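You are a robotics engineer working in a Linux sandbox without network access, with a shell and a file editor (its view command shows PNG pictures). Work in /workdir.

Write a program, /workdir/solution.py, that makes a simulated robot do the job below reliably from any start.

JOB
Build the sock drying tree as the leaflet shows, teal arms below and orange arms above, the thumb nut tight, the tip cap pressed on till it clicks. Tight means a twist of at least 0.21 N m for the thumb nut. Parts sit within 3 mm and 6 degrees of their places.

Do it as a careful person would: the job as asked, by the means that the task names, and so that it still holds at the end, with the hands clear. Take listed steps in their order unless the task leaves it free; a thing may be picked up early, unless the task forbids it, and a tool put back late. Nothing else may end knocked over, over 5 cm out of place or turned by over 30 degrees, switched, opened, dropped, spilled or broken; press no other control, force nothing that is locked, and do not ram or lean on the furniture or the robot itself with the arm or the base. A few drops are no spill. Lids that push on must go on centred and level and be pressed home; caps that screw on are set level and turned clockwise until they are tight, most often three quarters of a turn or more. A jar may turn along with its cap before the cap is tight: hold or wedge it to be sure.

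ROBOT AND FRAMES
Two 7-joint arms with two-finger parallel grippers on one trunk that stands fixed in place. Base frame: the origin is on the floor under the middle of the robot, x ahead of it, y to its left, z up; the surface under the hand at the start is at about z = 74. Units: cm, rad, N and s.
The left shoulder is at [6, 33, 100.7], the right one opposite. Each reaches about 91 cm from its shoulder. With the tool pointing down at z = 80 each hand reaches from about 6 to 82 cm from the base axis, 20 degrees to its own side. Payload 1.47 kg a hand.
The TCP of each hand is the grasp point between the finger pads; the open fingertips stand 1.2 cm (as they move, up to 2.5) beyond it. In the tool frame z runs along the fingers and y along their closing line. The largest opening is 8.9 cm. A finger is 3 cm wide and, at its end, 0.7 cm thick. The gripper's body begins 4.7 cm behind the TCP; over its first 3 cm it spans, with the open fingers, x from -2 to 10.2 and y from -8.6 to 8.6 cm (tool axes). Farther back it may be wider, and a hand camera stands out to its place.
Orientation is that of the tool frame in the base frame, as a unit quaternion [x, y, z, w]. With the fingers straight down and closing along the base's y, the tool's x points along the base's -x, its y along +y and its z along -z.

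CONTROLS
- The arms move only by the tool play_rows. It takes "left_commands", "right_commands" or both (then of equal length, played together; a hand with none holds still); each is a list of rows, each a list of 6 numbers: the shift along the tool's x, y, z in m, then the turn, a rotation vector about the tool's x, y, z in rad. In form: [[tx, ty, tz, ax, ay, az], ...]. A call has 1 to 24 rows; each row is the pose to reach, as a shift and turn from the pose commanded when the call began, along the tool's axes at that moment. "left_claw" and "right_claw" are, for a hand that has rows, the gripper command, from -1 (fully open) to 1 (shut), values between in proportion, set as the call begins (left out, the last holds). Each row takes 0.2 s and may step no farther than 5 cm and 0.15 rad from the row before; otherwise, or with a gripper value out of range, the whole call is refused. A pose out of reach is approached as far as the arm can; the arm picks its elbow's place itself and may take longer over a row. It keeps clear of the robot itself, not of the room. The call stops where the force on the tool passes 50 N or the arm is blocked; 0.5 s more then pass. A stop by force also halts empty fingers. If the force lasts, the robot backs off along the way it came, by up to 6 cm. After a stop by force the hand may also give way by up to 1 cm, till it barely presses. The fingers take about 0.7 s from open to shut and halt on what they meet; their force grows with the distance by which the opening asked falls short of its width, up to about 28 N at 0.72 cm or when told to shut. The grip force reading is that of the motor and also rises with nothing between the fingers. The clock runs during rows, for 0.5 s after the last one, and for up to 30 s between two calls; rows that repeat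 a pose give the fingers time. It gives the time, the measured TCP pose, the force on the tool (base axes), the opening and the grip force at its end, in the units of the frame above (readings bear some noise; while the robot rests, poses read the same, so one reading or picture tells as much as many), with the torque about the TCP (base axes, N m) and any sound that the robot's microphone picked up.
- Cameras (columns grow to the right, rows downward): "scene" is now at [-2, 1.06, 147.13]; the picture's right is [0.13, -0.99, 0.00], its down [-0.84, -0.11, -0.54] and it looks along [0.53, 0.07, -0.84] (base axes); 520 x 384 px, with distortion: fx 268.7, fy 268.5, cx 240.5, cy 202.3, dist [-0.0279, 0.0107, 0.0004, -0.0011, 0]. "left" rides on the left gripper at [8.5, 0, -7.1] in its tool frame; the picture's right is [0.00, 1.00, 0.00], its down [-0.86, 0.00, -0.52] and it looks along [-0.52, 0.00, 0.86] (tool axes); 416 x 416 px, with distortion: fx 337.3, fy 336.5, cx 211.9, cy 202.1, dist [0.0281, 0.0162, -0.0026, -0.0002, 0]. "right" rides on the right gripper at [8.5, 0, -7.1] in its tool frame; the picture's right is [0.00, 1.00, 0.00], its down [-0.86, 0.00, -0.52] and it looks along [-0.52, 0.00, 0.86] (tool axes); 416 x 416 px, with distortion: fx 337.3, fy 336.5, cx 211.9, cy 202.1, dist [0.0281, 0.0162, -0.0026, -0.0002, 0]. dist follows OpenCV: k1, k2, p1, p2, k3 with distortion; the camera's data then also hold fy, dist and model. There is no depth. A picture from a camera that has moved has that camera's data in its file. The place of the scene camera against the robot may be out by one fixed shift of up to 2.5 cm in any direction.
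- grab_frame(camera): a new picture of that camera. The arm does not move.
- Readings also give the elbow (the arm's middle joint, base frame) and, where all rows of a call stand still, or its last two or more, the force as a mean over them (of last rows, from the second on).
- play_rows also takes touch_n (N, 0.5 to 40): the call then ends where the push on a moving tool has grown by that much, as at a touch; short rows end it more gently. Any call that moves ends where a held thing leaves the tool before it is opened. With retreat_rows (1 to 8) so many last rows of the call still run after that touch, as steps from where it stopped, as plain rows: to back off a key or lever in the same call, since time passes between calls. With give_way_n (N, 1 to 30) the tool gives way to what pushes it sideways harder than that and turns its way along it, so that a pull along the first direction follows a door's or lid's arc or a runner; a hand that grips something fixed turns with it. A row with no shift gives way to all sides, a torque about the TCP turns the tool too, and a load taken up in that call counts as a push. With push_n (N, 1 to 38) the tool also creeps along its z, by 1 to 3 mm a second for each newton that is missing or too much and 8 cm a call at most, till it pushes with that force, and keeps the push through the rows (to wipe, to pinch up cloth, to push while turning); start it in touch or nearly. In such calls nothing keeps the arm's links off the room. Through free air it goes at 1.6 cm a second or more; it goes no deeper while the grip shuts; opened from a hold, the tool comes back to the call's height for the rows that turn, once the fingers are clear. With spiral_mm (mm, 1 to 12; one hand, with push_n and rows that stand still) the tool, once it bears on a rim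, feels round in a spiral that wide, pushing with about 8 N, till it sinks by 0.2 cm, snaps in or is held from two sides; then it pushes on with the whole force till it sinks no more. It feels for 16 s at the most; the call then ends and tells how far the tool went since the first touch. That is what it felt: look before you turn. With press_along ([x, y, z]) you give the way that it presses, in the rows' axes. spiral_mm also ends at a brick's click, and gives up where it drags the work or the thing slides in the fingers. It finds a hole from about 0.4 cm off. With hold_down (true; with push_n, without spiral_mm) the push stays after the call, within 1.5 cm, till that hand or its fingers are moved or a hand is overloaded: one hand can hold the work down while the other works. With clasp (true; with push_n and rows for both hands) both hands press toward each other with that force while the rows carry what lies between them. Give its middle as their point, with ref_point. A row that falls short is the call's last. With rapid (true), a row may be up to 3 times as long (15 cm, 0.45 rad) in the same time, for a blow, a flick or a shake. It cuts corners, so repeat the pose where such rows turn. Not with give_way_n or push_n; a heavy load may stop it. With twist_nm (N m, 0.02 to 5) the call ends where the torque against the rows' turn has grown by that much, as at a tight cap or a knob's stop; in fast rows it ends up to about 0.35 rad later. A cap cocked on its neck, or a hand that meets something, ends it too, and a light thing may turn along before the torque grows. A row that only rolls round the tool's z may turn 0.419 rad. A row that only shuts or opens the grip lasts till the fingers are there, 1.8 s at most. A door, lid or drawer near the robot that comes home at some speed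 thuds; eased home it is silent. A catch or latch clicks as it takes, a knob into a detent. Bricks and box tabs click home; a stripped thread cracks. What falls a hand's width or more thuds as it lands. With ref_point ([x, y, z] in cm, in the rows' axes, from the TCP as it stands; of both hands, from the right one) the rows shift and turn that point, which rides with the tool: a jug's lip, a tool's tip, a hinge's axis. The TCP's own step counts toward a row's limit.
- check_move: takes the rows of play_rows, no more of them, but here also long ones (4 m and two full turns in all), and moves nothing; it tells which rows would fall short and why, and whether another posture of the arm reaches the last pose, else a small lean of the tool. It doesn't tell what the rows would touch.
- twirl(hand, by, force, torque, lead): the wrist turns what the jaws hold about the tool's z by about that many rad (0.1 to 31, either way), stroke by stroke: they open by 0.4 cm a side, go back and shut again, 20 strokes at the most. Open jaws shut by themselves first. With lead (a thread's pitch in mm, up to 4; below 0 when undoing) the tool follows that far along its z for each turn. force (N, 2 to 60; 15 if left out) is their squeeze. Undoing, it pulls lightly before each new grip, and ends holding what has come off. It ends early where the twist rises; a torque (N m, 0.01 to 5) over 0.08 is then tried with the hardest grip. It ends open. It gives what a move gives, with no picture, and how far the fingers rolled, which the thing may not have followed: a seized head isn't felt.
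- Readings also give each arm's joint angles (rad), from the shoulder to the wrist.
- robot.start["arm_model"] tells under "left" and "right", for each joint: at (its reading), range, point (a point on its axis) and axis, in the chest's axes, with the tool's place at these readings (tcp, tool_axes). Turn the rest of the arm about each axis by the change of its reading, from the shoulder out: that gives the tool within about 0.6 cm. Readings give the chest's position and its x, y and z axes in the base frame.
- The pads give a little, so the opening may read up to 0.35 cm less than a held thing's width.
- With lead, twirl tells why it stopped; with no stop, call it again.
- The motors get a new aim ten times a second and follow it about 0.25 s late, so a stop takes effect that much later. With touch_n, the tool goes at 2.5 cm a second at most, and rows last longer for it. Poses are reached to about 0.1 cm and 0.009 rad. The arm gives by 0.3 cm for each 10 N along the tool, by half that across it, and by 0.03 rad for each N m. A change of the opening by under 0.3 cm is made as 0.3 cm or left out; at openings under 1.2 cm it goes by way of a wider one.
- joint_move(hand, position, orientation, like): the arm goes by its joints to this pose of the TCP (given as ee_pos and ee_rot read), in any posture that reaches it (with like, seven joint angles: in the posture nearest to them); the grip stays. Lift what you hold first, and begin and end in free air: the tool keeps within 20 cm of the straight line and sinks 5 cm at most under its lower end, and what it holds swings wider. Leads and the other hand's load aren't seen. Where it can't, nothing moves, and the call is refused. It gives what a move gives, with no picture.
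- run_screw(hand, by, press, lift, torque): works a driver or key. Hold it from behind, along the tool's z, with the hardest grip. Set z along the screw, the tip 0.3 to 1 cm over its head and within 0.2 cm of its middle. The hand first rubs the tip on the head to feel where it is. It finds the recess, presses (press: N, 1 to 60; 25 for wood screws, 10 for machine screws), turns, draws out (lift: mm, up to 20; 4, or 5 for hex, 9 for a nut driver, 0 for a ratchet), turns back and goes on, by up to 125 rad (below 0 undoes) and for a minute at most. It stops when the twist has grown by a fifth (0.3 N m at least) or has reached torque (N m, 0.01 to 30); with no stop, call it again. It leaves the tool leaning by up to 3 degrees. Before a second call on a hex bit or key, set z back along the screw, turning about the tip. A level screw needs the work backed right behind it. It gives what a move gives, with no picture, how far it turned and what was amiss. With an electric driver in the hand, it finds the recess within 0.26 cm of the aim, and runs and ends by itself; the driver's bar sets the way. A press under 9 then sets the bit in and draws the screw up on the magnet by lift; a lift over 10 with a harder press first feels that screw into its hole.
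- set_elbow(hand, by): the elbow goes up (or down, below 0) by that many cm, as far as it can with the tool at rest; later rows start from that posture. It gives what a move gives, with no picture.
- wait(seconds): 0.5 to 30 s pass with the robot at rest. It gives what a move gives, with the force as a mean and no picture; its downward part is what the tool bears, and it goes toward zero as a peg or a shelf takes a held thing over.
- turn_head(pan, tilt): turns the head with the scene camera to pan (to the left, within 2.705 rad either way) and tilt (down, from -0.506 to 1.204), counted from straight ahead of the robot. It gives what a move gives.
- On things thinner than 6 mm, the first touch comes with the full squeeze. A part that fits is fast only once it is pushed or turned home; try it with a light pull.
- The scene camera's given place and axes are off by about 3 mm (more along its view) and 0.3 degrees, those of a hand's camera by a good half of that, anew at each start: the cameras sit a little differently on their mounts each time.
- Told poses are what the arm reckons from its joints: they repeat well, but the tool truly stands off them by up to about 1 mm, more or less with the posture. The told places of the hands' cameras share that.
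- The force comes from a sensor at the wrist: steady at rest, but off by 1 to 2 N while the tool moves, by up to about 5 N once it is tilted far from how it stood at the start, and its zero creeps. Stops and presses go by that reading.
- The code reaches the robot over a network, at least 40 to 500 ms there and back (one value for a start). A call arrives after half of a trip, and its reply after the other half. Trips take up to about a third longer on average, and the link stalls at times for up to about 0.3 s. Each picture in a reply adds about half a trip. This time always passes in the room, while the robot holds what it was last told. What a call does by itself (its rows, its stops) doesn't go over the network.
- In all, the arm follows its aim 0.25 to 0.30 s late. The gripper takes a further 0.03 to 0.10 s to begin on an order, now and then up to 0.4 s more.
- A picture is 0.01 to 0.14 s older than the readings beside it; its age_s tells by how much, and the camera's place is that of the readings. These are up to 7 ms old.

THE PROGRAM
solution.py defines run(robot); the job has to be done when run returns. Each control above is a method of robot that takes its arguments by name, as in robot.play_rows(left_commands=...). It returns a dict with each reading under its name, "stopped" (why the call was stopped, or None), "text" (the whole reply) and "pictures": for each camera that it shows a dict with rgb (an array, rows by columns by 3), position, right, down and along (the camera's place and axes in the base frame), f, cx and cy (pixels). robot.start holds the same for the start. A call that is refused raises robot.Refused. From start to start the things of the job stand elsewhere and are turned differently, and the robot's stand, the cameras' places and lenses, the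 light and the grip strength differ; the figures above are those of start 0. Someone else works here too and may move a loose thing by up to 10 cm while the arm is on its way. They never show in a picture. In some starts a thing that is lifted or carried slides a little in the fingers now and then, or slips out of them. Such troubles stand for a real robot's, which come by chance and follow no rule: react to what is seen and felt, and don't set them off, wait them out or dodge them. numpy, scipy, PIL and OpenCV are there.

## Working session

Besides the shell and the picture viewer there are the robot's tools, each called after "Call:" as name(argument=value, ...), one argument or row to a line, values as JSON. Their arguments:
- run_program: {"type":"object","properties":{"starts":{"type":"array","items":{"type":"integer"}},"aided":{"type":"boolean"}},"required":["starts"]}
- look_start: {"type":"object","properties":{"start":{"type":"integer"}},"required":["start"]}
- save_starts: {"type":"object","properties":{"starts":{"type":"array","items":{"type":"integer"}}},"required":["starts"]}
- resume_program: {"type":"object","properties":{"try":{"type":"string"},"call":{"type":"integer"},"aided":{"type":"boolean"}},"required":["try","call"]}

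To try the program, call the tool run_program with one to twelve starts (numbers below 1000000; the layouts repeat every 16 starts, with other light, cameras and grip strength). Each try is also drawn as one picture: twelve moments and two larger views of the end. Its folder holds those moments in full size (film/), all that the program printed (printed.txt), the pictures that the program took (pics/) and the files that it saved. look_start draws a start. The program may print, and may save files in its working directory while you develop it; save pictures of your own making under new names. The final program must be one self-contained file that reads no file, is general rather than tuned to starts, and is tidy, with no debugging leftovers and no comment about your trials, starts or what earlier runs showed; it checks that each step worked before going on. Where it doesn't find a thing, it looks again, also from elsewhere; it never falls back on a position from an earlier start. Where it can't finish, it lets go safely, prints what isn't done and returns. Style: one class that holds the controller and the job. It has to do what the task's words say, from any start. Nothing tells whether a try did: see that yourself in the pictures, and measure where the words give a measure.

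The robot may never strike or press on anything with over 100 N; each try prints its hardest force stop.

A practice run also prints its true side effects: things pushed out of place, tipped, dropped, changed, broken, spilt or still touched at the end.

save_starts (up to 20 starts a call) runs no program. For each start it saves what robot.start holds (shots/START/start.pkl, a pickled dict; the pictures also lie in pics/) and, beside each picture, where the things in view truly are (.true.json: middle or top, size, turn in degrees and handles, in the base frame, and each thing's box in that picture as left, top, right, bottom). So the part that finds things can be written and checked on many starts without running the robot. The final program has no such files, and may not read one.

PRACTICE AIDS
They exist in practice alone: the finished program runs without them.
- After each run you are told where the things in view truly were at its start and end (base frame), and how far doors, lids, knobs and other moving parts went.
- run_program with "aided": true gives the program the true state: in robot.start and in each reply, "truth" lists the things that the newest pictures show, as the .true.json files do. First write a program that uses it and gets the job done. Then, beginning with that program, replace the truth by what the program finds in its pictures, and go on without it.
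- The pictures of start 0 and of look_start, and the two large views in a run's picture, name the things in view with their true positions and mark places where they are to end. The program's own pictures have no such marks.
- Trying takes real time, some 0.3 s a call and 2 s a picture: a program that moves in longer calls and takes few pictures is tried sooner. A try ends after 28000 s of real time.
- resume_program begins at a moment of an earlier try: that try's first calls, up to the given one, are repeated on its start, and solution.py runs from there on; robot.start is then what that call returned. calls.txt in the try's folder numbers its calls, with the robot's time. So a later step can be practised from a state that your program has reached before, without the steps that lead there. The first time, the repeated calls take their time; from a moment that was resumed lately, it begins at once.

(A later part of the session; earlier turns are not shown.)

```bash
cd /workdir && ls && wc -l src/*.py
```

```text
ba.py
core.py
crop.py
data.py
dev.py
e1.py
e2.py
e20.py
e21.py
e22.py
e23.py
e24.py
e3.py
e4.py
e5.py
e6.py
e7.py
ed.py
geo.py
lg.sh
lib0.py
m2.py
m3.py
meas.py
mk.py
mont.py
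o1.txt
o2.txt
p1.py
p2.py
p3.py
p4.py
p5.py
p6.py
p7.py
p8.py
pairs.pk
pairs2.pk
pics
proto_base.py
runs
shots
small.pk
solution.py
src
src_bak1
src_bak2
src_bak3
src_bak4
src_bak5
src_bak6
src_bak7
start0
t1.py
t10.py
t11.py
t12.py
t13.py
t14.py
t15.py
t16.py
t17.py
t18.py
t19.py
t2.py
t20.py
t21.py
t22.py
t23.py
t24.py
t25.py
t26.py
t27.py
t28.py
t29.py
t3.py
t30.py
t31.py
t32.py
t33.py
t34.py
t35.py
t36.py
t37.py
t38.py
t39.py
t4.py
t40.py
t41.py
t42.py
t43.py
t44.py
t45.py
t46.py
t47.py
t48.py
t49.py
t5.py
t50.py
t51.py
t52.py
t53.py
t6.py
t7.py
t8.py
t9.py
v
vis.py
   407 src/a_geom.py
   393 src/b_vision.py
   329 src/c_motion.py
   149 src/d_setup.py
   388 src/e_job.py
   371 src/f_build.py
     9 src/z_run.py
  2046 total
```

```bash
cd /workdir && cat src/e_job.py
```

```text
    # ---------------------------------------------------------------- grasping

    def fitted(self):
        return [part for part in self.parts if part.fitted]

    def middle(self, part):
        return apply(part.pose, part.shape.solids[0].frame[:3, 3])

    def seats(self, part):
        """The poses in which the part may end in the tree."""
        level = self.stand @ pose(Z * LEVELS[len(self.fitted())])
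        if part.shape.kind == "arm":
            sockets = [level @ socket @ pose(-Z * 0.8) for socket in SHAPES[part.shape.colour + " hub"].sockets]
            return [t for t in sockets if all(np.linalg.norm(t[:3, 3] - other.pose[:3, 3]) > 1 for other in self.fitted())]
        step = 90 if part.shape.kind == "hub" else 15
        return [level @ pose(Z * part.shape.height / 2, turn(Z, a)) for a in range(0, 360, step)]

    def rests(self, part, near):
        """Poses, at a few places, in which the part can stand or lie free on the board, away from the tree; they hover a little."""
        obstacles, board, found = stack(self.ground[2:] + self.things(part)), self.ground[1], []
        for roll in {"arm": (0, 90, -90, 180), "spacer": (0, 90), "cap": (0, 90, 180)}.get(part.shape.kind, (0,)):
            lay, options = spin(X, roll) @ inverse(part.shape.solids[0].frame), []
            balls, hover = moved(part.shape.balls, lay), 0.7 if roll == 90 and part.shape.kind == "cap" else 0.25
            lay = pose(Z * (hover - (balls[:, 2] - balls[:, 3]).min())) @ lay
            for x, y, heading in itertools.product(range(-12, 11, 2), range(-35, 36, 2), range(0, 360, 45)):
                spot = self.board @ pose([x, y, 0], turn(Z, heading))
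                balls, place = moved(part.shape.balls, spot @ lay), spot[:3, 3]
                on_board = (np.abs(balls[:, :2] - board.frame[:2, 3]) < board.half[:2] - 1).all()
                if on_board and np.linalg.norm(balls[:, :2] - self.stand[:2, 3], axis=1).min() > 16 and (room := clearance(balls, obstacles)) > 0.8:
                    cramped = max(0, 32 - (place[0] - self.chest[0, 3]))
                    options.append(Record(cost=0.03 * np.linalg.norm(place - near) + 0.1 * cramped - min(3.5, room), place=place, pose=spot @ lay))
            options.sort(key=lambda option: option.cost)
            options = [option for option in options if option.cost < options[0].cost + 1.5]
            for _ in range(4):
                found += [option.pose for option in options if np.linalg.norm(option.place - options[0].place) < 7][:8]
                options = [option for option in options if np.linalg.norm(option.place - options[0].place) >= 7]
        return found

    def on_pole(self, seat):
        return np.linalg.norm(seat[:2, 3] - self.stand[:2, 3]) < 1

    def entry(self, part, seat):
        """The part's pose just over its way in."""
        if self.on_pole(seat):
            return pose([*seat[:2, 3], self.stand[2, 3] + POLE_TOP + part.shape.height / 2 + 0.8], seat[:3, :3])
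        return pose(Z * 2.0) @ seat

    def descent(self, part, seat):
        """How far the part slides down from its entry. A nut stops where its thread begins."""
        return (self.entry(part, seat) - seat)[2, 3] - THREAD_LENGTH * (part.shape.kind == "nut" and self.on_pole(seat))

    def lowest(self, tool, balls, world, travel):
        """How far the tool can go straight down, up to travel, before the hand comes too close to something."""
        for depth in np.arange(0.3, travel + 0.3, 0.3):
            if clearance(moved(balls, pose(-Z * min(depth, travel)) @ tool), world) < 0.3:
                return depth - 0.3
        return travel

    def arm_depth(self, hand, travel):
        """How far the hand can go straight down from here, up to travel, before the wrist or the arm comes too close to something."""
        world, joints = stack(self.ground + self.things()), self.joints(hand)
        least = min(2, 0.5 * clearance(self.arm_balls(hand, joints), world) - 0.1)
        for depth in np.arange(1, travel + 1):
            joints = self.solve(hand, pose(-Z * min(depth, travel)) @ self.aim[hand], joints)
            if joints is None:
                break
            if clearance(self.arm_balls(hand, joints), world) < min(least, 0.2 * depth):
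                return depth - 1
        return travel

    def way_in(self, hand, part, grasp, seats, world):
        """The cost of the seat that is easiest to fill with this grasp and that seat, or None."""
        balls, options = hand_balls(grasp.width + 1.0), []
        ways = [np.linalg.norm((seat - (self.aim[hand] if part.pose is None else part.pose))[:2, 3]) for seat in seats]
        for k in np.argsort(ways):
            seat, detour = seats[k], 0.03 * (ways[k] - min(ways))
            if any(cost < detour for cost, _ in options):
                break
            tool, needed = self.entry(part, seat) @ grasp.tool, min(self.descent(part, seat), LEAD_IN)
            room = clearance(moved(balls, tool), world)
            if room > 0.6:
                room = min(clearance(moved(balls, pose(-Z * depth) @ tool), world) for depth in np.linspace(0, needed, 8))
            if room < 0.3 or self.lowest(tool, balls, world, needed) < needed:
                continue
            posture = self.easy_posture(hand, tool)
            if posture is not None and self.solve(hand, pose(Z * 2) @ tool, posture) is not None:
                shifts = [0 * Z, -Z * needed, -Z * needed - 5 * tool[:3, 2]]
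                if min(clearance(moved(self.arm_balls(hand, posture), pose(shift)), world) for shift in shifts) > 1:
                    camera_below = max(0, -tool[2, 0] - 0.5)
                    options.append((detour + strain(posture) + 2 * max(0, 1.1 - room) + 3 * camera_below, seat))
        return min(options, key=lambda option: option[0], default=None)

    def plan(self, part, seats, rough=False):
        """The best hand, grasp and seat for the part as it lies, or None. Rough grasps only serve to move it aside."""
        hands = sorted(SIDE, key=lambda hand: -SIDE[hand] * part.pose[1, 3])
        flips = [np.eye(4)] if part.shape.kind in ("arm", "cap") else [np.eye(4), spin(X, 180)]
        world, obstacles = stack(self.ground + self.room + self.things(part)), stack(self.ground[2:] + self.things(part))
        body = stack(placed(part.shape.solids[:1], part.pose))
        options = []
        for flip, grasp in itertools.product(flips, grasps(part.shape)):
            tool = part.pose @ flip @ grasp.tool
            if tool[2, 2] < -0.2 and (rough or not grasp.rough):
                cost = grasp.cost + 3 * (1 + tool[2, 2])
                options += [(cost + 1.5 * k + staleness(part, hand, tool), hand, flip, grasp, tool) for k, hand in enumerate(hands)]
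        best = None
        for cost, hand, flip, grasp, tool in sorted(options, key=lambda option: option[0]):
            if best is not None and cost > best.cost:
                break
            if clearance(moved(hand_balls(grasp.width), tool), world) < 0.1 or clearance(moved(hand_balls(grasp.width + 0.6), tool), body) < 0.1:
                continue
            for spare in (1.8, 1.0):
                balls = hand_balls(grasp.width + spare)
                if min(clearance(moved(balls, tool @ pose(-Z * back)), world) for back in (0, 1, 2, 3.5, 5)) > 0.1:
                    break
            else:
                continue
            room = min(clearance(moved(balls, tool @ pose(-Z * back)), obstacles) for back in (0, 1, 2))
            cost += 2 * max(0, 1 - room) + 8 * max(0, 0.35 - room) + 1.8 - spare
            posture = self.easy_posture(hand, tool)
            if best is not None and cost > best.cost or posture is None or self.easy_posture(hand, tool @ pose(-Z * 5)) is None:
                continue
            if clearance(self.arm_balls(hand, posture), world) < 1:
                continue
            way = self.way_in(hand, part, grasp, seats, world)
            if way is not None and (best is None or cost + way[0] + strain(posture) < best.cost + 0.3):
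                best = Record(cost=cost + way[0] + strain(posture) - 0.3, hand=hand, flip=flip, grasp=grasp,
                              gap=grasp.width + spare, seat=way[1])
        return best

    def add_close_views(self, views, shape, t, swing):
        """Adds two clear pictures from new sides of the shape at pose t, by the nearer hand if it can. The first looks across an arm."""
        body, tall = placed(shape.solids, t)[0], [solid for solid in self.things(*self.loose()) if solid.frame[2, 3] > t[2, 3] + 3]
        middle, corners = body.frame[:3, 3], apply(body.frame, CUBE * body.half)

        def flaw(eye):
            alike = any(unit(eye - middle) @ unit(view.frame[:3, 3] - middle) > 0.93 for view in views)
            return alike + round(3 * hidden(corners, eye, tall).mean())

        for angle, slant in ((0, 35), (110, 22)):
            for hand in sorted(SIDE, key=lambda hand: -SIDE[hand] * middle[1]):
                heading = handy(hand, heading_of(t) + 90) if shape.kind == "arm" else SIDE[hand] * 110
                self.park(OTHER[hand])
                self.set_gap(hand, WIDEST)
                view = self.view_of(hand, middle, 22, heading + swing + SIDE[hand] * angle, slant, shape.kind == "arm" and not angle, flaw)
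                if view is not None:
                    views.append(view)
                    break

    def inspect(self, part, again=True):
        """Looks at the part from close by and from several sides; gives the views if it is still about there."""
        expected, middle, views = part.pose, self.middle(part), []
        for swing in (self.random.uniform(-30, 30) if part.misses else 0, self.random.uniform(140, 170)):
            self.add_close_views(views, part.shape, expected, swing)
            found = views and self.locate(part, views, middle[:2], 12, max(TABLE_TOP, middle[2] - 5.5))
            if found and found.sure:
                break
            self.note("unsure", name=part.name, views=len(views), score=found and found.score)
        if not found:
            part.pose = None
            return None
        if again and np.linalg.norm(self.middle(part) - middle) > 3:
            self.note("moved", name=part.name, by=self.middle(part) - middle)
            return self.inspect(part, False)
        self.review(views)
        if self.missing():
            self.look_again()
        return views if part.pose is not None else None

    def back_off(self, hand):
        """Draws the open hand straight back until it is well clear."""
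        world, balls = self.world(hand), self.load_balls(hand)
        ways = [self.aim[hand] @ pose(-Z * back) for back in range(4, 16, 2)]
        now, *postures = self.drift(hand, ways)
        free = (t for t, q in zip(ways, postures) if clearance(moved(balls, t), world) > 1.5 and self.arm_clear(hand, [now, q], world))
        self.line(hand, next(free, ways[0]), 2.0)

    def close_on(self, hand, tool, plan):
        """Goes in to the tool pose and shuts the fingers; tells whether they hold something of the right width."""
        if not self.arm_clear(hand, self.drift(hand, straight(self.aim[hand], tool, 2.0)), stack(self.ground + self.room + self.things())):
            self.note("arm in the way", joints=self.joints(hand))
            return False
        if self.line(hand, tool, 0.5, touch_n=5):
            self.set_gap(hand, 0)
            if abs(self.gap(hand) - plan.grasp.width) < 0.3:
                return True
            self.note("wrong width", gap=self.gap(hand))
            self.set_gap(hand, plan.gap)
        self.note("close failed", error=step_between(tool, self.tool(hand)), force=self.force(hand), stop=self.reply["stopped"])
        self.line(hand, tool @ pose(-Z * 5))
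        return False

    def grab(self, part, plan, views):
        """Takes a last look at the part and shuts the hand on it; tells whether it is in the fingers."""
        hand, grasp, other = plan.hand, plan.grasp, OTHER[plan.hand]
        self.set_gap(hand, plan.gap)
        if not self.travel(hand, part.pose @ grasp.tool @ pose(-Z * 5)):
            return False
        screens, view = self.screens(part) + placed(hand_solids(self.gap(other)), self.aim[other]), self.look(hand)
        check = fit([view], part.shape, part.pose, [0.15, 0.15, 0.15, 2, 2, 2], (10, 7, 5, 3, 2), screens)
        filled, seen, _ = coverage([view], [evidence(view, part.shape.colour, screens)], part.shape, check.pose)
        if check.count > 20 and check.match < 0.4 or seen > 1 and filled < min(0.5, 1.1 - check.match):
            self.note("not there", match=check.match, count=check.count, filled=filled, seen=seen)
            return False
        part.pose = settled(part.shape, fit([view, *views], part.shape, check.pose, [0.2, 0.2, 0.2, 2, 2, 2], (4, 3, 2, 1.5), screens).pose)
        tool = part.pose @ grasp.tool
        if grasp.rough and (hover := clearance(moved(hand_balls(grasp.width), tool), stack(self.ground[:2]))) < 0.5:
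            tool = pose(-Z * hover) @ tool
        return self.close_on(hand, tool, plan)

    def take(self, part, plan):
        self.held[plan.hand], part.grip, part.grasp, part.pose = part, inverse(plan.grasp.tool), plan.grasp, None

    def headroom(self, hand, part):
        """How far to lift the part that the hand has shut on: off the pole, or as long as nothing is in the way."""
        if self.on_pole(part.pose):
            return self.entry(part, part.pose)[2, 3] - part.pose[2, 3]
        world, fingers, body = self.world(hand, part), moved(hand_balls(self.gap(hand)), self.aim[hand]), moved(part.shape.balls, part.pose)
        lift, room = 0.5, -math.inf
        while lift < 4.5:
            higher = pose(Z * (lift + 0.5))
            before, room = room, clearance(moved(body, higher), world)
            if clearance(moved(fingers, higher), world) < 0.3 or room < min(1.0, before - 0.1):
                break
            lift += 0.5
        return lift

    def pick(self, part, plan, views):
        """Takes the part and lifts it; tells whether the hand now holds it."""
        hand = plan.hand
        part.pose = part.pose @ plan.flip
        part.misses.append((hand, part.pose @ plan.grasp.tool))
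        self.note("pick", name=part.name, hand=hand, at=self.middle(part), grasp=plan.grasp.tool[:3, 3], tilt=round(math.degrees(math.acos(-plan.grasp.tool[2, 2]))), cost=plan.cost)
        self.park(OTHER[hand])
        if not self.grab(part, plan, [view for view in views if view.hand == hand]):
            return False
        lift = self.headroom(hand, part)
        self.take(part, plan)
        self.shift(hand, Z * lift, 1.0)
        return self.holds(hand)

    def holds(self, hand):
        """Tells whether the hand still holds its part; one that has slipped out is expected below the hand."""
        part = self.held[hand]
        if part is not None and self.gap(hand) < 0.4:
            self.note("dropped", name=part.name, at=self.tool(hand)[:3, 3])
            self.held[hand], part.pose = None, self.tool(hand) @ part.grip
            part.pose[2, 3] = BOARD_TOP + 2
            self.back_off(hand)
        return self.held[hand] is not None

    def let_go(self, hand, seat):
        part = self.held[hand]
        self.set_gap(hand, self.gap(hand) + 1.2)
        self.held[hand], part.pose = None, seat
        self.back_off(hand)

    def check_grip(self, hand, from_side=False):
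        """Measures how the part sits in the fingers, between which it may have slid or turned; gives the hand's own view."""
        part, view = self.held[hand], self.look(hand)
        view.load, pinch, guess = [], inverse(part.grasp.tool) @ part.grasp.pinch, view.tool @ part.grip
        views, spread, about = [view], [0.1, 0.05, 0.15, 0.3, 2, 2 if part.shape.kind == "hub" else 0.2], view.tool @ pinch
        if part.grasp.rough:
            spread = [0.04, 0.04, 0.04, 3, 3, 3]
        if from_side:
            other = OTHER[hand]
            self.set_gap(other, WIDEST)
            side = self.view_of(other, about[:3, 3], 28, handy(other, heading_of(guess) + 90), 50, strict=True)
            self.park(other)
            if side is not None:
                side.load = placed(hand_solids(self.gap(hand)), view.tool)
                views.append(side)
        result = fit(views, part.shape, guess, spread, (8, 6, 4, 3, 2, 1.5), about=about)
        if result.match < 0.65:
            slides = itertools.product((0, -0.35, 0.35, -0.7, 0.7), (0, -0.3, 0.3, 0.6, 0.9, 1.2), (0, -4, 4, -9, 9, -15, 15))
            guesses = [view.tool @ pose([x, 0, z]) @ pinch @ spin(Y, a) @ inverse(pinch) @ part.grip for x, z, a in slides]
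            slid = best_fit(views, part.shape, guesses, spread, about=about)
            result = slid if slid.match > result.match + 0.15 else result
        part.grip, part.grip_known = inverse(view.tool) @ result.pose, result.match > 0.52
        view.load = placed(part.shape.solids, result.pose)
        self.note("grip", views=len(views), match=result.match, count=result.count, change=step_between(inverse(part.grasp.tool), part.grip))
        return view

    def held_way(self, hand, seats):
        """The one of these seats that is easiest to fill with the part as it is held, or None."""
        part = self.held[hand]
        way = self.way_in(hand, part, Record(tool=inverse(part.grip), width=self.gap(hand)), seats, self.world(hand))
        return None if way is None else way[1]

    def put_down(self, hand):
        """Sets the held part down gently on a free spot or, failing that, on whatever is below it."""
        part = self.held[hand]
        rests = self.rests(part, self.aim[hand][:3, 3])
        for attempt in range(4):
            rest = self.held_way(hand, rests) if self.holds(hand) else None
            if rest is not None and self.travel(hand, pose(Z * 4) @ rest @ inverse(part.grip)) and self.holds(hand):
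                self.check_grip(hand)
                self.line(hand, pose(Z * 4) @ rest @ inverse(part.grip))
                if self.arm_depth(hand, 4) == 4:
                    break
            rests = [other for other in rests if other is not rest]
            if attempt == 0:
                self.park(hand)
        if self.holds(hand):
            depth = self.arm_depth(hand, self.lowest(self.aim[hand], self.load_balls(hand), self.world(hand), 45))
            if self.shift(hand, -Z * (depth - 0.3), 1.0, touch_n=5):
                self.shift(hand, -Z * 1.1, 0.15, touch_n=3)
        if self.holds(hand):
            self.let_go(hand, self.tool(hand) @ part.grip)
            self.note("put down", name=part.name, at=self.middle(part))

    def effort(self, hand, tool, world):
        """The cost of holding the tool at this pose in free air, pointing away from the hand's own side."""
        if SIDE[hand] * tool[1, 2] > -0.25 or tool[2, 2] > 0.1 or clearance(moved(hand_balls(5), tool), world) < 3:
            return math.inf
        posture = self.easy_posture(hand, tool)
        if posture is None or self.solve(hand, tool @ pose(-Z * 6), posture) is None or clearance(self.arm_balls(hand, posture), world) < 3:
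            return math.inf
        return strain(posture) + tool[2, 2]

    def meeting(self, giver, part):
        """The plan by which the other hand takes over the held arm and fits it, with the arm's pose for that; or None."""
        taker, world = OTHER[giver], stack(self.ground + self.room + self.things())
        holder = stack(placed(hand_solids(self.gap(giver) + 1.2), inverse(part.grip)))
        clear = (grasp for grasp in sorted(grasps(part.shape), key=lambda grasp: grasp.cost) if not grasp.rough and
                 min(clearance(moved(hand_balls(2.8), grasp.tool @ pose(-Z * back)), holder) for back in (0, 2.5, 5)) > 0.6)
        ways = ((grasp, self.way_in(taker, part, grasp, self.seats(part), world)) for grasp in clear)
        ways = itertools.islice(((grasp, way) for grasp, way in ways if way is not None), 20)
        for grasp, (_, seat) in sorted(ways, key=lambda pair: pair[0].cost + pair[1][0])[:5]:
            options = []
            for x, y, z, heading, roll in itertools.product((-4, 4), (-24, -17, 0, 17, 24), (14, 22, 31), range(0, 360, 30), range(0, 360, 45)):
                t = self.board @ pose([x, y, z], turn(Z, heading) @ turn(X, roll)) @ inverse(part.shape.solids[0].frame)
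                cost = 0.06 * z + self.effort(giver, t @ inverse(part.grip), world)
                if cost < math.inf and clearance(moved(part.shape.balls, t), world) > 3:
                    options.append((cost + self.effort(taker, t @ grasp.tool, world), t))
            cost, t = min(options, key=lambda option: option[0], default=(math.inf, None))
            if cost < math.inf:
                return Record(hand=taker, grasp=grasp, gap=2.8, seat=seat, place=t)
        return None

    def hand_over(self, giver):
        """Passes the held arm to the other hand, which takes it by its bar; gives that hand's plan, or None."""
        part = self.held[giver]
        plan = self.meeting(giver, part)
        self.note("meeting", at=plan and plan.place[:3, 3], grasp=plan and plan.grasp.tool[:3, 3])
        if plan is None:
            return None
        self.travel(giver, plan.place @ inverse(part.grip))
        if not self.holds(giver) or apart(self.aim[giver] @ part.grip, plan.place)[0] > 4:
            return None
        view = self.check_grip(giver)
        part.pose, view.load = view.tool @ part.grip, []
        if not self.grab(part, plan, [view]):
            part.pose = None
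            self.park(plan.hand)
            return None
        self.take(part, plan)
        self.set_gap(giver, self.gap(giver) + 1.2)
        self.held[giver] = None
        self.back_off(giver)
        self.park(giver)
        return plan if self.holds(plan.hand) else None

    def set_aside(self, part, views):
        """Moves the part to a free spot on the board; tells whether there was a way to take it."""
        plan = self.plan(part, self.rests(part, self.middle(part)), rough=True)
        if plan is not None and self.pick(part, plan, views):
            self.put_down(plan.hand)
        return plan is not None

    def fetch(self, part, views):
        """Gets the part into a hand in a way that lets it be fitted, and gives the plan for that.

        If there is no such way yet, it moves the part or its neighbour to where there may be one, and gives None.
        """
        plan = self.plan(part, self.seats(part))
        if plan is not None:
            return plan if self.pick(part, plan, views) else None
        self.note("no plan", name=part.name, at=self.middle(part), axis=part.pose[:3, 2])
        first = self.plan(part, self.rests(part, self.middle(part)), rough=True)
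        if first is None:
            part.misses += [(None, None)] * 2
            self.make_room(part)
        elif self.pick(part, first, views):
            plan = self.hand_over(first.hand) if part.shape.kind == "arm" else None
            if self.holds(first.hand):
                self.put_down(first.hand)
        return plan
```

```bash
cd /workdir && cat src/a_geom.py
```

```text
"""Builds the sock drying tree with two arms.

Lengths are in cm and poses are 4 x 4 matrices in the base frame. The parts are
found by their colours, measured by fitting their edges in the hand cameras'
pictures, and carried along paths that are checked against a model of the table.
"""
import functools
import itertools
import math
from types import SimpleNamespace as Record

import cv2
import numpy as np
from scipy.spatial.transform import Rotation

X, Y, Z = np.eye(3)
DOWN = np.diag([-1.0, 1.0, -1.0])
SIDE = {"left": 1, "right": -1}
OTHER = {"left": "right", "right": "left"}
TABLE_TOP, BOARD_TOP = 74.0, 75.2
WIDEST = 8.89


# ---------------------------------------------------------------- geometry

def unit(v):
    v = np.asarray(v, float)
    return v / (np.linalg.norm(v, axis=-1, keepdims=True) + 1e-12)


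def turn(axis, degrees):
    return cv2.Rodrigues(np.asarray(axis, float) * math.radians(degrees))[0]


def pose(position=(0, 0, 0), rotation=None):
    t = np.eye(4)
    t[:3, 3] = position
    if rotation is not None:
        t[:3, :3] = rotation
    return t


def spin(axis, degrees):
    return pose(rotation=turn(axis, degrees))


def heading_of(t):
    return math.degrees(math.atan2(t[1, 0], t[0, 0]))


def inverse(t):
    return pose(-t[:3, :3].T @ t[:3, 3], t[:3, :3].T)


def apply(t, points):
    return np.asarray(points) @ t[:3, :3].T + t[:3, 3]


def step_pose(step):
    """The pose that a shift and a rotation vector stand for."""
    return pose(step[:3], cv2.Rodrigues(np.asarray(step[3:], float))[0])


def step_between(a, b):
    """The shift and rotation vector that lead from pose a to pose b, in a's axes."""
    d = inverse(a) @ b
    return np.concatenate([d[:3, 3], Rotation.from_matrix(d[:3, :3]).as_rotvec()])


def as_rows(steps):
    """The steps in metres, with turns that go on smoothly past half a turn."""
    rows = np.array(steps, float) / [100, 100, 100, 1, 1, 1]
    for before, row in zip(rows[:, 3:], rows[1:, 3:]):
        if np.linalg.norm(row - before) > math.pi:
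            row -= 2 * math.pi * unit(row)
    return rows.tolist()


def apart(a, b):
    """The distance and the angle in degrees between two poses."""
    step = step_between(a, b)
    return np.linalg.norm(step[:3]), math.degrees(np.linalg.norm(step[3:]))


def sits_at(t, seat):
    distance, angle = apart(seat, t)
    return distance < 0.45 and angle < 12


def straight(a, b, pace):
    """Poses on the straight way from a to b, at most pace apart."""
    step = step_between(a, b)
    count = max(1, math.ceil(max(np.linalg.norm(step[:3]) / pace, np.linalg.norm(step[3:]) / 0.13)))
    return [a @ step_pose(step * k / count) for k in range(1, count + 1)]


def block(low, high):
    return Record(round=False, frame=pose(np.add(low, high) / 2), half=np.subtract(high, low) / 2)


def drum(radius, bottom, top):
    return Record(round=True, frame=pose(Z * (bottom + top) / 2), half=np.array([radius, radius, (top - bottom) / 2]))


def placed(solids, t):
    return [Record(round=s.round, frame=t @ s.frame, half=s.half) for s in solids]


def rod(a, b, radius):
    """A drum from point a to point b."""
    axis = unit(b - a)
    side = unit(np.cross(axis, X if abs(axis[0]) < 0.9 else Y))
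    return placed([drum(radius, 0, np.linalg.norm(b - a))], pose(a, np.array([side, np.cross(axis, side), axis]).T))[0]


def balls_in(low, high, radius):
    """Balls (x, y, z, radius) that fill a box."""
    spans = [np.linspace(a + radius, b - radius, 1 + math.ceil(max(0, b - a - 2 * radius - 1e-6) / (1.3 * radius)))
             for a, b in zip(low, high)]
    return np.array([[*centre, radius] for centre in itertools.product(*spans)])


def moved(balls, t):
    return np.hstack([apply(t, balls[:, :3]), balls[:, 3:]])


def stack(solids):
    return Record(frames=np.array([s.frame for s in solids]), half=np.array([s.half for s in solids]),
                  round=np.array([s.round for s in solids]))


def clearance(balls, world):
    """The least gap between the balls and a stack of solids, or 5 if it is more."""
    centres, reach = world.frames[:, :3, 3], np.einsum("mij,mj->mi", np.abs(world.frames[:, :3, :3]), world.half) + 5
    low, high = (balls[:, :3] - balls[:, 3:]).min(0), (balls[:, :3] + balls[:, 3:]).max(0)
    near = ((centres + reach > low) & (centres - reach < high)).all(1)
    q = np.abs((balls[:, :3] - centres[near, None]) @ world.frames[near, :3, :3])
    drums = world.round[near]
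    q[drums, :, 0] = np.hypot(q[drums, :, 0], q[drums, :, 1])
    q[drums, :, 1] = 0
    q -= world.half[near, None]
    gaps = np.linalg.norm(np.maximum(q, 0), axis=2) + np.minimum(q.max(2), 0) - balls[:, 3]
    return gaps.min(initial=5.0)


def hidden(points, eye, solids):
    """Tells for each point whether a solid stands between it and the eye."""
    out = np.zeros(len(points), bool)
    for s in solids:
        back = inverse(s.frame)
        p = apply(back, points)
        d = apply(back, eye) - p + 1e-9
        first, second = (-s.half - p) / d, (s.half - p) / d
        near, far = np.minimum(first, second), np.maximum(first, second)
        if s.round:
            a, b = (d[:, :2] ** 2).sum(1), (p[:, :2] * d[:, :2]).sum(1)
            root = np.sqrt(np.maximum(b * b - a * ((p[:, :2] ** 2).sum(1) - s.half[0] ** 2), 0))
            near[:, :2], far[:, :2] = ((-b - root) / a)[:, None], ((-b + root) / a)[:, None]
        out |= np.maximum(near.max(1), 0) < np.minimum(far.min(1), 1) - 1e-4
    return out


# ------------------------------------------------------------------ shapes
# An edge is a row of: point, tangent, the normals of its two faces, bevel.
# A profile is a row of: radius, height and the normal's two parts, on a turned surface.

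def segment(p, q, a, b, bevel=0.0):
    p, q = np.asarray(p, float), np.asarray(q, float)
    count = max(8 if bevel else 4, round(np.linalg.norm(q - p) / 0.3))
    s = (np.arange(count)[:, None] + 0.9) / (count + 0.8)
    return np.hstack([p + s * (q - p), np.tile([*unit(q - p), *a, *b, bevel], (count, 1))])


def ring(radius, z, up, side=1):
    count = max(24, round(radius * 18))
    out = np.array([[math.cos(a), math.sin(a), 0] for a in np.arange(count) * 2 * math.pi / count])
    return np.hstack([out * radius + Z * z, np.cross(Z, out), np.tile(Z * up, (count, 1)), out * side, np.zeros((count, 1))])


def box_edges(low, high, bevel=0.0, skip=None):
    """The edges of a box, without those of the face skip = (axis, sign)."""
    ends = {-1: np.add(low, bevel), 1: np.subtract(high, bevel)}
    rows = []
    for (i, j, k), sj, sk in itertools.product(((0, 1, 2), (1, 0, 2), (2, 0, 1)), (-1, 1), (-1, 1)):
        if skip not in ((j, sj), (k, sk)):
            p = ends[-1].copy()
            p[j], p[k] = ends[sj][j], ends[sk][k]
            q = p.copy()
            q[i] = ends[1][i]
            rows.append(segment(p, q, np.eye(3)[k] * sk, np.eye(3)[j] * sj, bevel))
    return np.vstack(rows)


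def square_rim(centre, width, degrees, up):
    rows = []
    for k in range(4):
        out, along = turn(Z, degrees + 90 * k)[:, :2].T * width / 2
        rows.append(segment(centre + out - along, centre + out + along, Z * up, -unit(out)))
    return np.vstack(rows)


def wall(radius, bottom, top):
    return np.array([[radius, z, 1, 0] for z in np.linspace(bottom, top, 4 + round((top - bottom) * 3))[1:-1]])


def turned_shape(kind, colour, radius, height, edges, profile=None):
    h = height / 2
    r = min(radius, h, 0.7)
    balls = balls_in([-radius, -radius, -h], [radius, radius, h], r)
    balls[:, :2] *= np.minimum(1, (radius - r) / (np.hypot(balls[:, 0], balls[:, 1]) + 1e-9))[:, None]
    return Record(kind=kind, colour=colour, width=2 * radius, height=height, edges=np.vstack(edges), balls=balls,
                  profile=wall(radius, -h, h) if profile is None else profile, solids=[drum(radius, -h, h)])


def tube_shape(kind, colour, radius, bore, height):
    edges = [ring(r, up * height / 2, up, side) for r, side in ((radius, 1), (bore, -1)) for up in (1, -1)]
    return turned_shape(kind, colour, radius, height, edges)


def hub_shape(colour, socket_turn):
    edges = []
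    for up in (1, -1):
        edges += [ring(2.9, up * 0.8, up), square_rim(Z * up * 0.8, 1.27, 0, up)]
        edges += [square_rim(turn(Z, socket_turn + 90 * k) @ [2.0, 0, up * 0.8], 0.85, socket_turn, up) for k in range(4)]
    shape = turned_shape("hub", colour, 2.9, 1.6, edges)
    shape.sockets = [spin(Z, socket_turn + 90 * k) @ pose([2.0, 0, 0.8]) for k in range(4)]
    return shape


def cap_shape():
    dome = [[math.cos(a), 0.4 + 0.65 * math.sin(a), 0.65 * math.cos(a), math.sin(a)] for a in np.radians(np.arange(4, 90, 6))]
    edges = [ring(1.0, -1.05, -1), ring(0.42, -1.05, -1, -1)]
    return turned_shape("cap", "yellow", 1.0, 2.1, edges, np.vstack([wall(1.0, -1.05, 0.4), dome]))


def arm_shape(colour, length, clips):
    """An arm: the origin is where the peg meets the bar, x runs along the bar and z is up."""
    bar, peg = ([-0.38, -0.5, 0], [length - 0.38, 0.5, 0.81]), ([-0.38, -0.38, -1.4], [0.38, 0.38, 0])
    prongs = [([x - 0.55, -0.3, -2.7], [x + 0.55, 0.3, 0]) for x in clips]
    return Record(kind="arm", colour=colour, width=1.0, length=length, clips=clips, profile=np.zeros((0, 4)),
                  edges=np.vstack([box_edges(*bar, 0.1), box_edges(*peg, skip=(2, 1))]),
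                  solids=[block(np.add(bar[0], 0.04), np.subtract(bar[1], 0.04))] + [block(*b) for b in [peg] + prongs],
                  balls=np.vstack([balls_in(*bar, 0.4), balls_in(*peg, 0.38)] + [balls_in(*b, 0.3) for b in prongs]))


def stand_shape():
    """The foot with its pole: the origin is on the board, under the pole."""
    pole = [-0.59, -0.59, 2.95], [0.59, 0.59, SHOULDER]
    rim = [s for a in range(0, 360, 18) for s in placed([block([8.0, -1.33, 0], [8.4, 1.33, 2.2])], spin(Z, a))]
    return Record(kind="stand", profile=wall(0.38, SHOULDER, POLE_TOP - 0.3),
                  edges=np.vstack([ring(8.42, 2.25, 1), ring(8.03, 2.25, 1, -1), box_edges(*pole, skip=(2, -1)), ring(0.29, POLE_TOP, 1)]),
                  solids=[drum(8.4, 0, TRAY_FLOOR), *rim, drum(1.77, 0, 2.95), block(*pole), drum(0.3, SHOULDER, POLE_TOP - 0.05)])


def leaflet_shape():
    """The leaflet on its easel: the origin is the middle of its lower edge."""
    lean = spin(Y, 30)
    corners, front = apply(lean, [[0, -21, 0], [0, 21, 0], [0, 21, 30], [0, -21, 30]]), -lean[:3, 0]
    sides = [segment(p, q, front, unit(0.05 * unit((p + q) / 2 - corners.mean(0)) - front)) for p, q in zip(corners, np.roll(corners, 1, 0))]
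    return Record(edges=np.vstack(sides)[::3], profile=np.zeros((0, 4)), lean=lean,
                  solids=placed([block([0.1, -20.9, 0.1], [0.6, 20.9, 29.9])], lean) + [block([0.2, -21.5, -0.5], [14, 21.5, -0.1])])


def board_solids():
    """The table and the work board with its racks, from the middle of the foot."""
    solids = [block([-80, -120, -10], [80, 120, TABLE_TOP - BOARD_TOP]), block([-16, -39, -5], [14, 39, 0])]
    solids += [block([-14.5, y - 0.3, 0], [3, y + 0.3, 3.25]) for y in (30.85, 20.6, -20.6, -27.85)]
    for side in (1, -1):
        solids += placed([drum(0.7, 0, 1.5)], pose([9.5, side * 17, 0])) + placed([drum(1.9, 0, 0.8)], pose([9.45, side * 24.5, 0]))
    return solids


TRAY_FLOOR, SHOULDER, POLE_TOP = 1.0, 21.5, 24.35
# How far the hand has to lead a part down before the pole's square shaft guides it.
LEAD_IN = POLE_TOP - SHOULDER + 1.8
# The walls to the right of the table and behind it, from the middle of the foot, with room to spare.
WALLS = [block([-120, -100, -75], [90, -64, 120]), block([54, -100, -75], [90, 120, 120])]
STAND, LEAFLET = stand_shape(), leaflet_shape()
SHAPES = {
    "long spacer": tube_shape("spacer", "white", 1.4, 0.9, 7.5),
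    "short spacer": tube_shape("spacer", "white", 1.4, 0.9, 5.0),
    "teal hub": hub_shape("teal", 0),
    "orange hub": hub_shape("orange", 45),
    "teal arm": arm_shape("teal", 12.75, (4.0, 7.3, 10.6)),
    "orange arm": arm_shape("orange", 9.75, (4.0, 7.6)),
    "lock disc": tube_shape("disc", "grey", 2.8, 0.9, 0.6),
    "thumb nut": tube_shape("nut", "black", 1.5, 0.425, 1.4),
    "tip cap": cap_shape(),
}
STEPS = ["long spacer", "teal hub", *["teal arm"] * 4, "lock disc", "short spacer",
         "orange hub", *["orange arm"] * 4, "lock disc", "thumb nut", "tip cap"]
LEVELS = [2.95, 10.45, *[12.1] * 4, 13.0, 13.6, 18.6, *[20.2] * 4, 21.15, 21.7, 23.45]
THREAD_LENGTH, THREAD_PITCH = 0.7, 0.125
TIGHT = 0.21
NUT_GAP = 4.2
# Degrees by which the nut takes the upper arms along: till it is snug, and from there till it is tight.
EARLY_DRAG, LATE_DRAG = 1.2, 0.5

# Spots to look at, from the middle of the foot: x, y, and the heading and slant of the view.
INNER_SPOTS = [(4, 3, 130, 35), (-8, 5, 40, 30)]
OUTER_SPOTS = [(9, 14, 180, 14), (7, 35, 180, 14), (-3, 33, 135, 14), (-7, 27, 60, 14)]


# ----------------------------------------------------------------- gripper

def fingertip(gap):
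    """How far the fingertips stand beyond the TCP at this opening."""
    return math.sqrt(5.5 ** 2 - (gap / 2 - 0.9) ** 2) - 3.0


def finger_boxes(gap):
    """The lower and upper corners of the boxes that the fingers fill, in the tool frame."""
    tip, boxes = fingertip(gap), []
    for half_width, thickness, start, end in ((1.5, 0.7, 1.2, 0), (1.5, 1.5, 4.5, 1), (1.3, 2.8, 6.5, 4), (1.3, 4.2, 9.5, 5.5)):
        for a, b in ((gap / 2, gap / 2 + thickness), (-gap / 2 - thickness, -gap / 2)):
            boxes.append(([-half_width, a, tip - start], [half_width, b, tip - end]))
    return boxes


# The gripper's body and camera: boxes in the tool frame, each with the radius of its corners.
BODY = [([-2.3, -4.8, -7], [2.3, 4.8, -4.7], 1.0), ([-3.2, -5, -10], [3.2, 5, -6.2], 1.5), ([-3.9, -5, -17], [3.9, 5, -9], 2.5),
        ([-5.7, -2.5, -12], [-2, 2.5, -8.2], 1.0), ([6.8, -2, -10], [10.6, 2, -5.8], 1.0), ([3, -1.5, -13], [9.5, 1.5, -8.5], 1.5)]
BODY_BALLS = np.vstack([balls_in(*box) for box in BODY])


def hand_solids(gap):
    """The gripper with its camera and the wrist as solids in the tool frame."""
    return [block(*box[:2]) for box in finger_boxes(gap) + BODY] + [drum(6, -33, -17)]


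@functools.lru_cache(maxsize=64)
def hand_balls(gap):
    """The gripper with its camera as balls in the tool frame."""
    corners = [[x, y * side, fingertip(gap), 0] for x in (-1.5, 1.5) for y in (gap / 2, gap / 2 + 0.6) for side in (1, -1)]
    fingers = [balls_in(low, high, min(high[1] - low[1], 2.6) / 2) for low, high in finger_boxes(gap)]
    return np.vstack([corners, *fingers, BODY_BALLS])


def strain(posture):
    """A cost that grows as the wrist nears the end of its roll and as the arm stretches."""
    return 0.1 * abs(posture[6]) + 3 * max(0, abs(posture[6]) - 2.4) + 0.5 * max(0, 1.2 - posture[3])


def handy(hand, heading):
    """The heading or its opposite, whichever the hand looks from more easily."""
    return heading if math.cos(math.radians(heading - SIDE[hand] * 60)) > 0 else heading + 180


def staleness(part, hand, tool):
    """A cost that grows with each earlier try at the part by this hand, the more so the more alike it was."""
    differences = [apart(tool, tried) for used, tried in part.misses if used == hand]
    return sum(0.3 + 0.5 * (distance < 0.6) + 0.6 * (angle < 25) for distance, angle in differences)


def grasps(shape):
    """Ways to hold the shape: the tool's pose in the shape's frame, the width and a cost.

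    A rough grasp is good enough to move the thing, but not to fit it.
    """
    ways = []

    def add(spot, rotation, width, aside, depth, cost, rough=False):
        tool = pose(spot, rotation) @ pose([-aside, 0, depth - fingertip(width)])
        ways.append(Record(tool=tool, pinch=pose(spot, rotation), width=width, cost=cost, rough=rough))

    def add_rough(spot, rotation, lean, width, cost):
        """For things that lie flat: the fingers' lowest corners reach just below the spot."""
        sine, cosine = math.sin(math.radians(lean)), math.cos(math.radians(lean))
        for drop in (0.7, 0.38, 0.18):
            for aside in [drop * sine - 1.5 * np.sign(lean)] if lean else [0, 1, -1]:
                add(spot, rotation, width, aside, drop * cosine, cost + abs(lean) / 60 + 0.3 * abs(aside) + 0.3 / drop, rough=True)

    if shape.kind == "arm":
        end = shape.length - 0.38
        for heading, lean in itertools.product((0, 180), range(-75, 76, 15)):
            rotation = turn(Z, heading) @ turn(Y, lean) @ DOWN
            for x, depth in itertools.product(np.arange(-1, end + 1, 0.5), (1.6, 1.0, 0.6)):
                cost = 0.25 * max(x, 6 - x) + abs(lean) / 60 + 0.8 / depth
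                add([x, 0, 0.4], rotation, 1.0, 0, depth, cost, rough=not 3 <= x < end - 1 or abs(lean) > 45)
            for x in np.arange(end - 1, 0, -1.5):
                add_rough([x, 0, 0.3], turn(X, 180) @ rotation, lean, 1.0, 0.25 * (end - x))
            for side in (turn(X, 90), turn(X, -90)):
                add_rough([0, 0, -0.3], side @ rotation, lean, 2.2, 2.5)
                add_rough([end - 0.5, 0, 0.4], side @ rotation, lean, 0.8, 3.0)
                for x in shape.clips:
                    add_rough([x, 0, -0.95], side @ rotation, lean, 3.5, 0.25 * (end - x))
                    add_rough([x, 0, -1.6], side @ turn(Z, 90) @ rotation, lean, 1.1, 4 + 0.25 * (end - x))
        return ways
    if shape.kind == "cap":
        for heading, lean, side in itertools.product(range(0, 360, 15), range(90, 181, 15), (1, -1)):
            add(-Z * (0.5 if lean > 90 else 1.0), turn(Z, heading) @ turn(Y, side * lean) @ DOWN, shape.width, 0, 0.3, 6 + 4 * (lean > 150), rough=True)
    for heading, lean in itertools.product(range(0, 360, 15), range(-75, 76, 15)):
        lying = turn(X, -90) @ turn(Z, heading) @ turn(Y, lean) @ DOWN
        across, _, along = np.abs(lying[:, 1]).round(3)
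        if shape.kind == "cap":
            add_rough(-Z * 0.25 * across, lying, lean, across + 1.45 * along + math.hypot(across, 0.65 * along), 4 + 2 * along)
        elif shape.kind == "spacer" and heading % 90 == 0:
            for z in [0] if along > 0.5 else [0, shape.height / 2 - 1, 1 - shape.height / 2]:
                add_rough(Z * z, lying, lean, across * shape.width + along * shape.height, 4 + 2 * along)
    spots = {"spacer": (shape.height / 2 - 1.0, 0), "cap": (-0.2,)}.get(shape.kind, (0,))
    for (k, z), heading, lean in itertools.product(enumerate(spots), range(0, 360, 15), range(-90, 91, 15)):
        rotation = turn(Z, heading) @ turn(Y, lean) @ DOWN
        for depth, aside in itertools.product((1.2, 0.9, 0.6, 0.4, 0.18), {0, -0.8 * np.sign(lean)}):
            add(Z * z, rotation, shape.width, aside, depth, abs(lean) / 30 + 0.6 / depth + 0.3 * k + 0.3 * abs(aside))
        if 0 < abs(lean) < 90:
            add_rough(Z * z, rotation, lean, shape.width, 3)
    return ways
```

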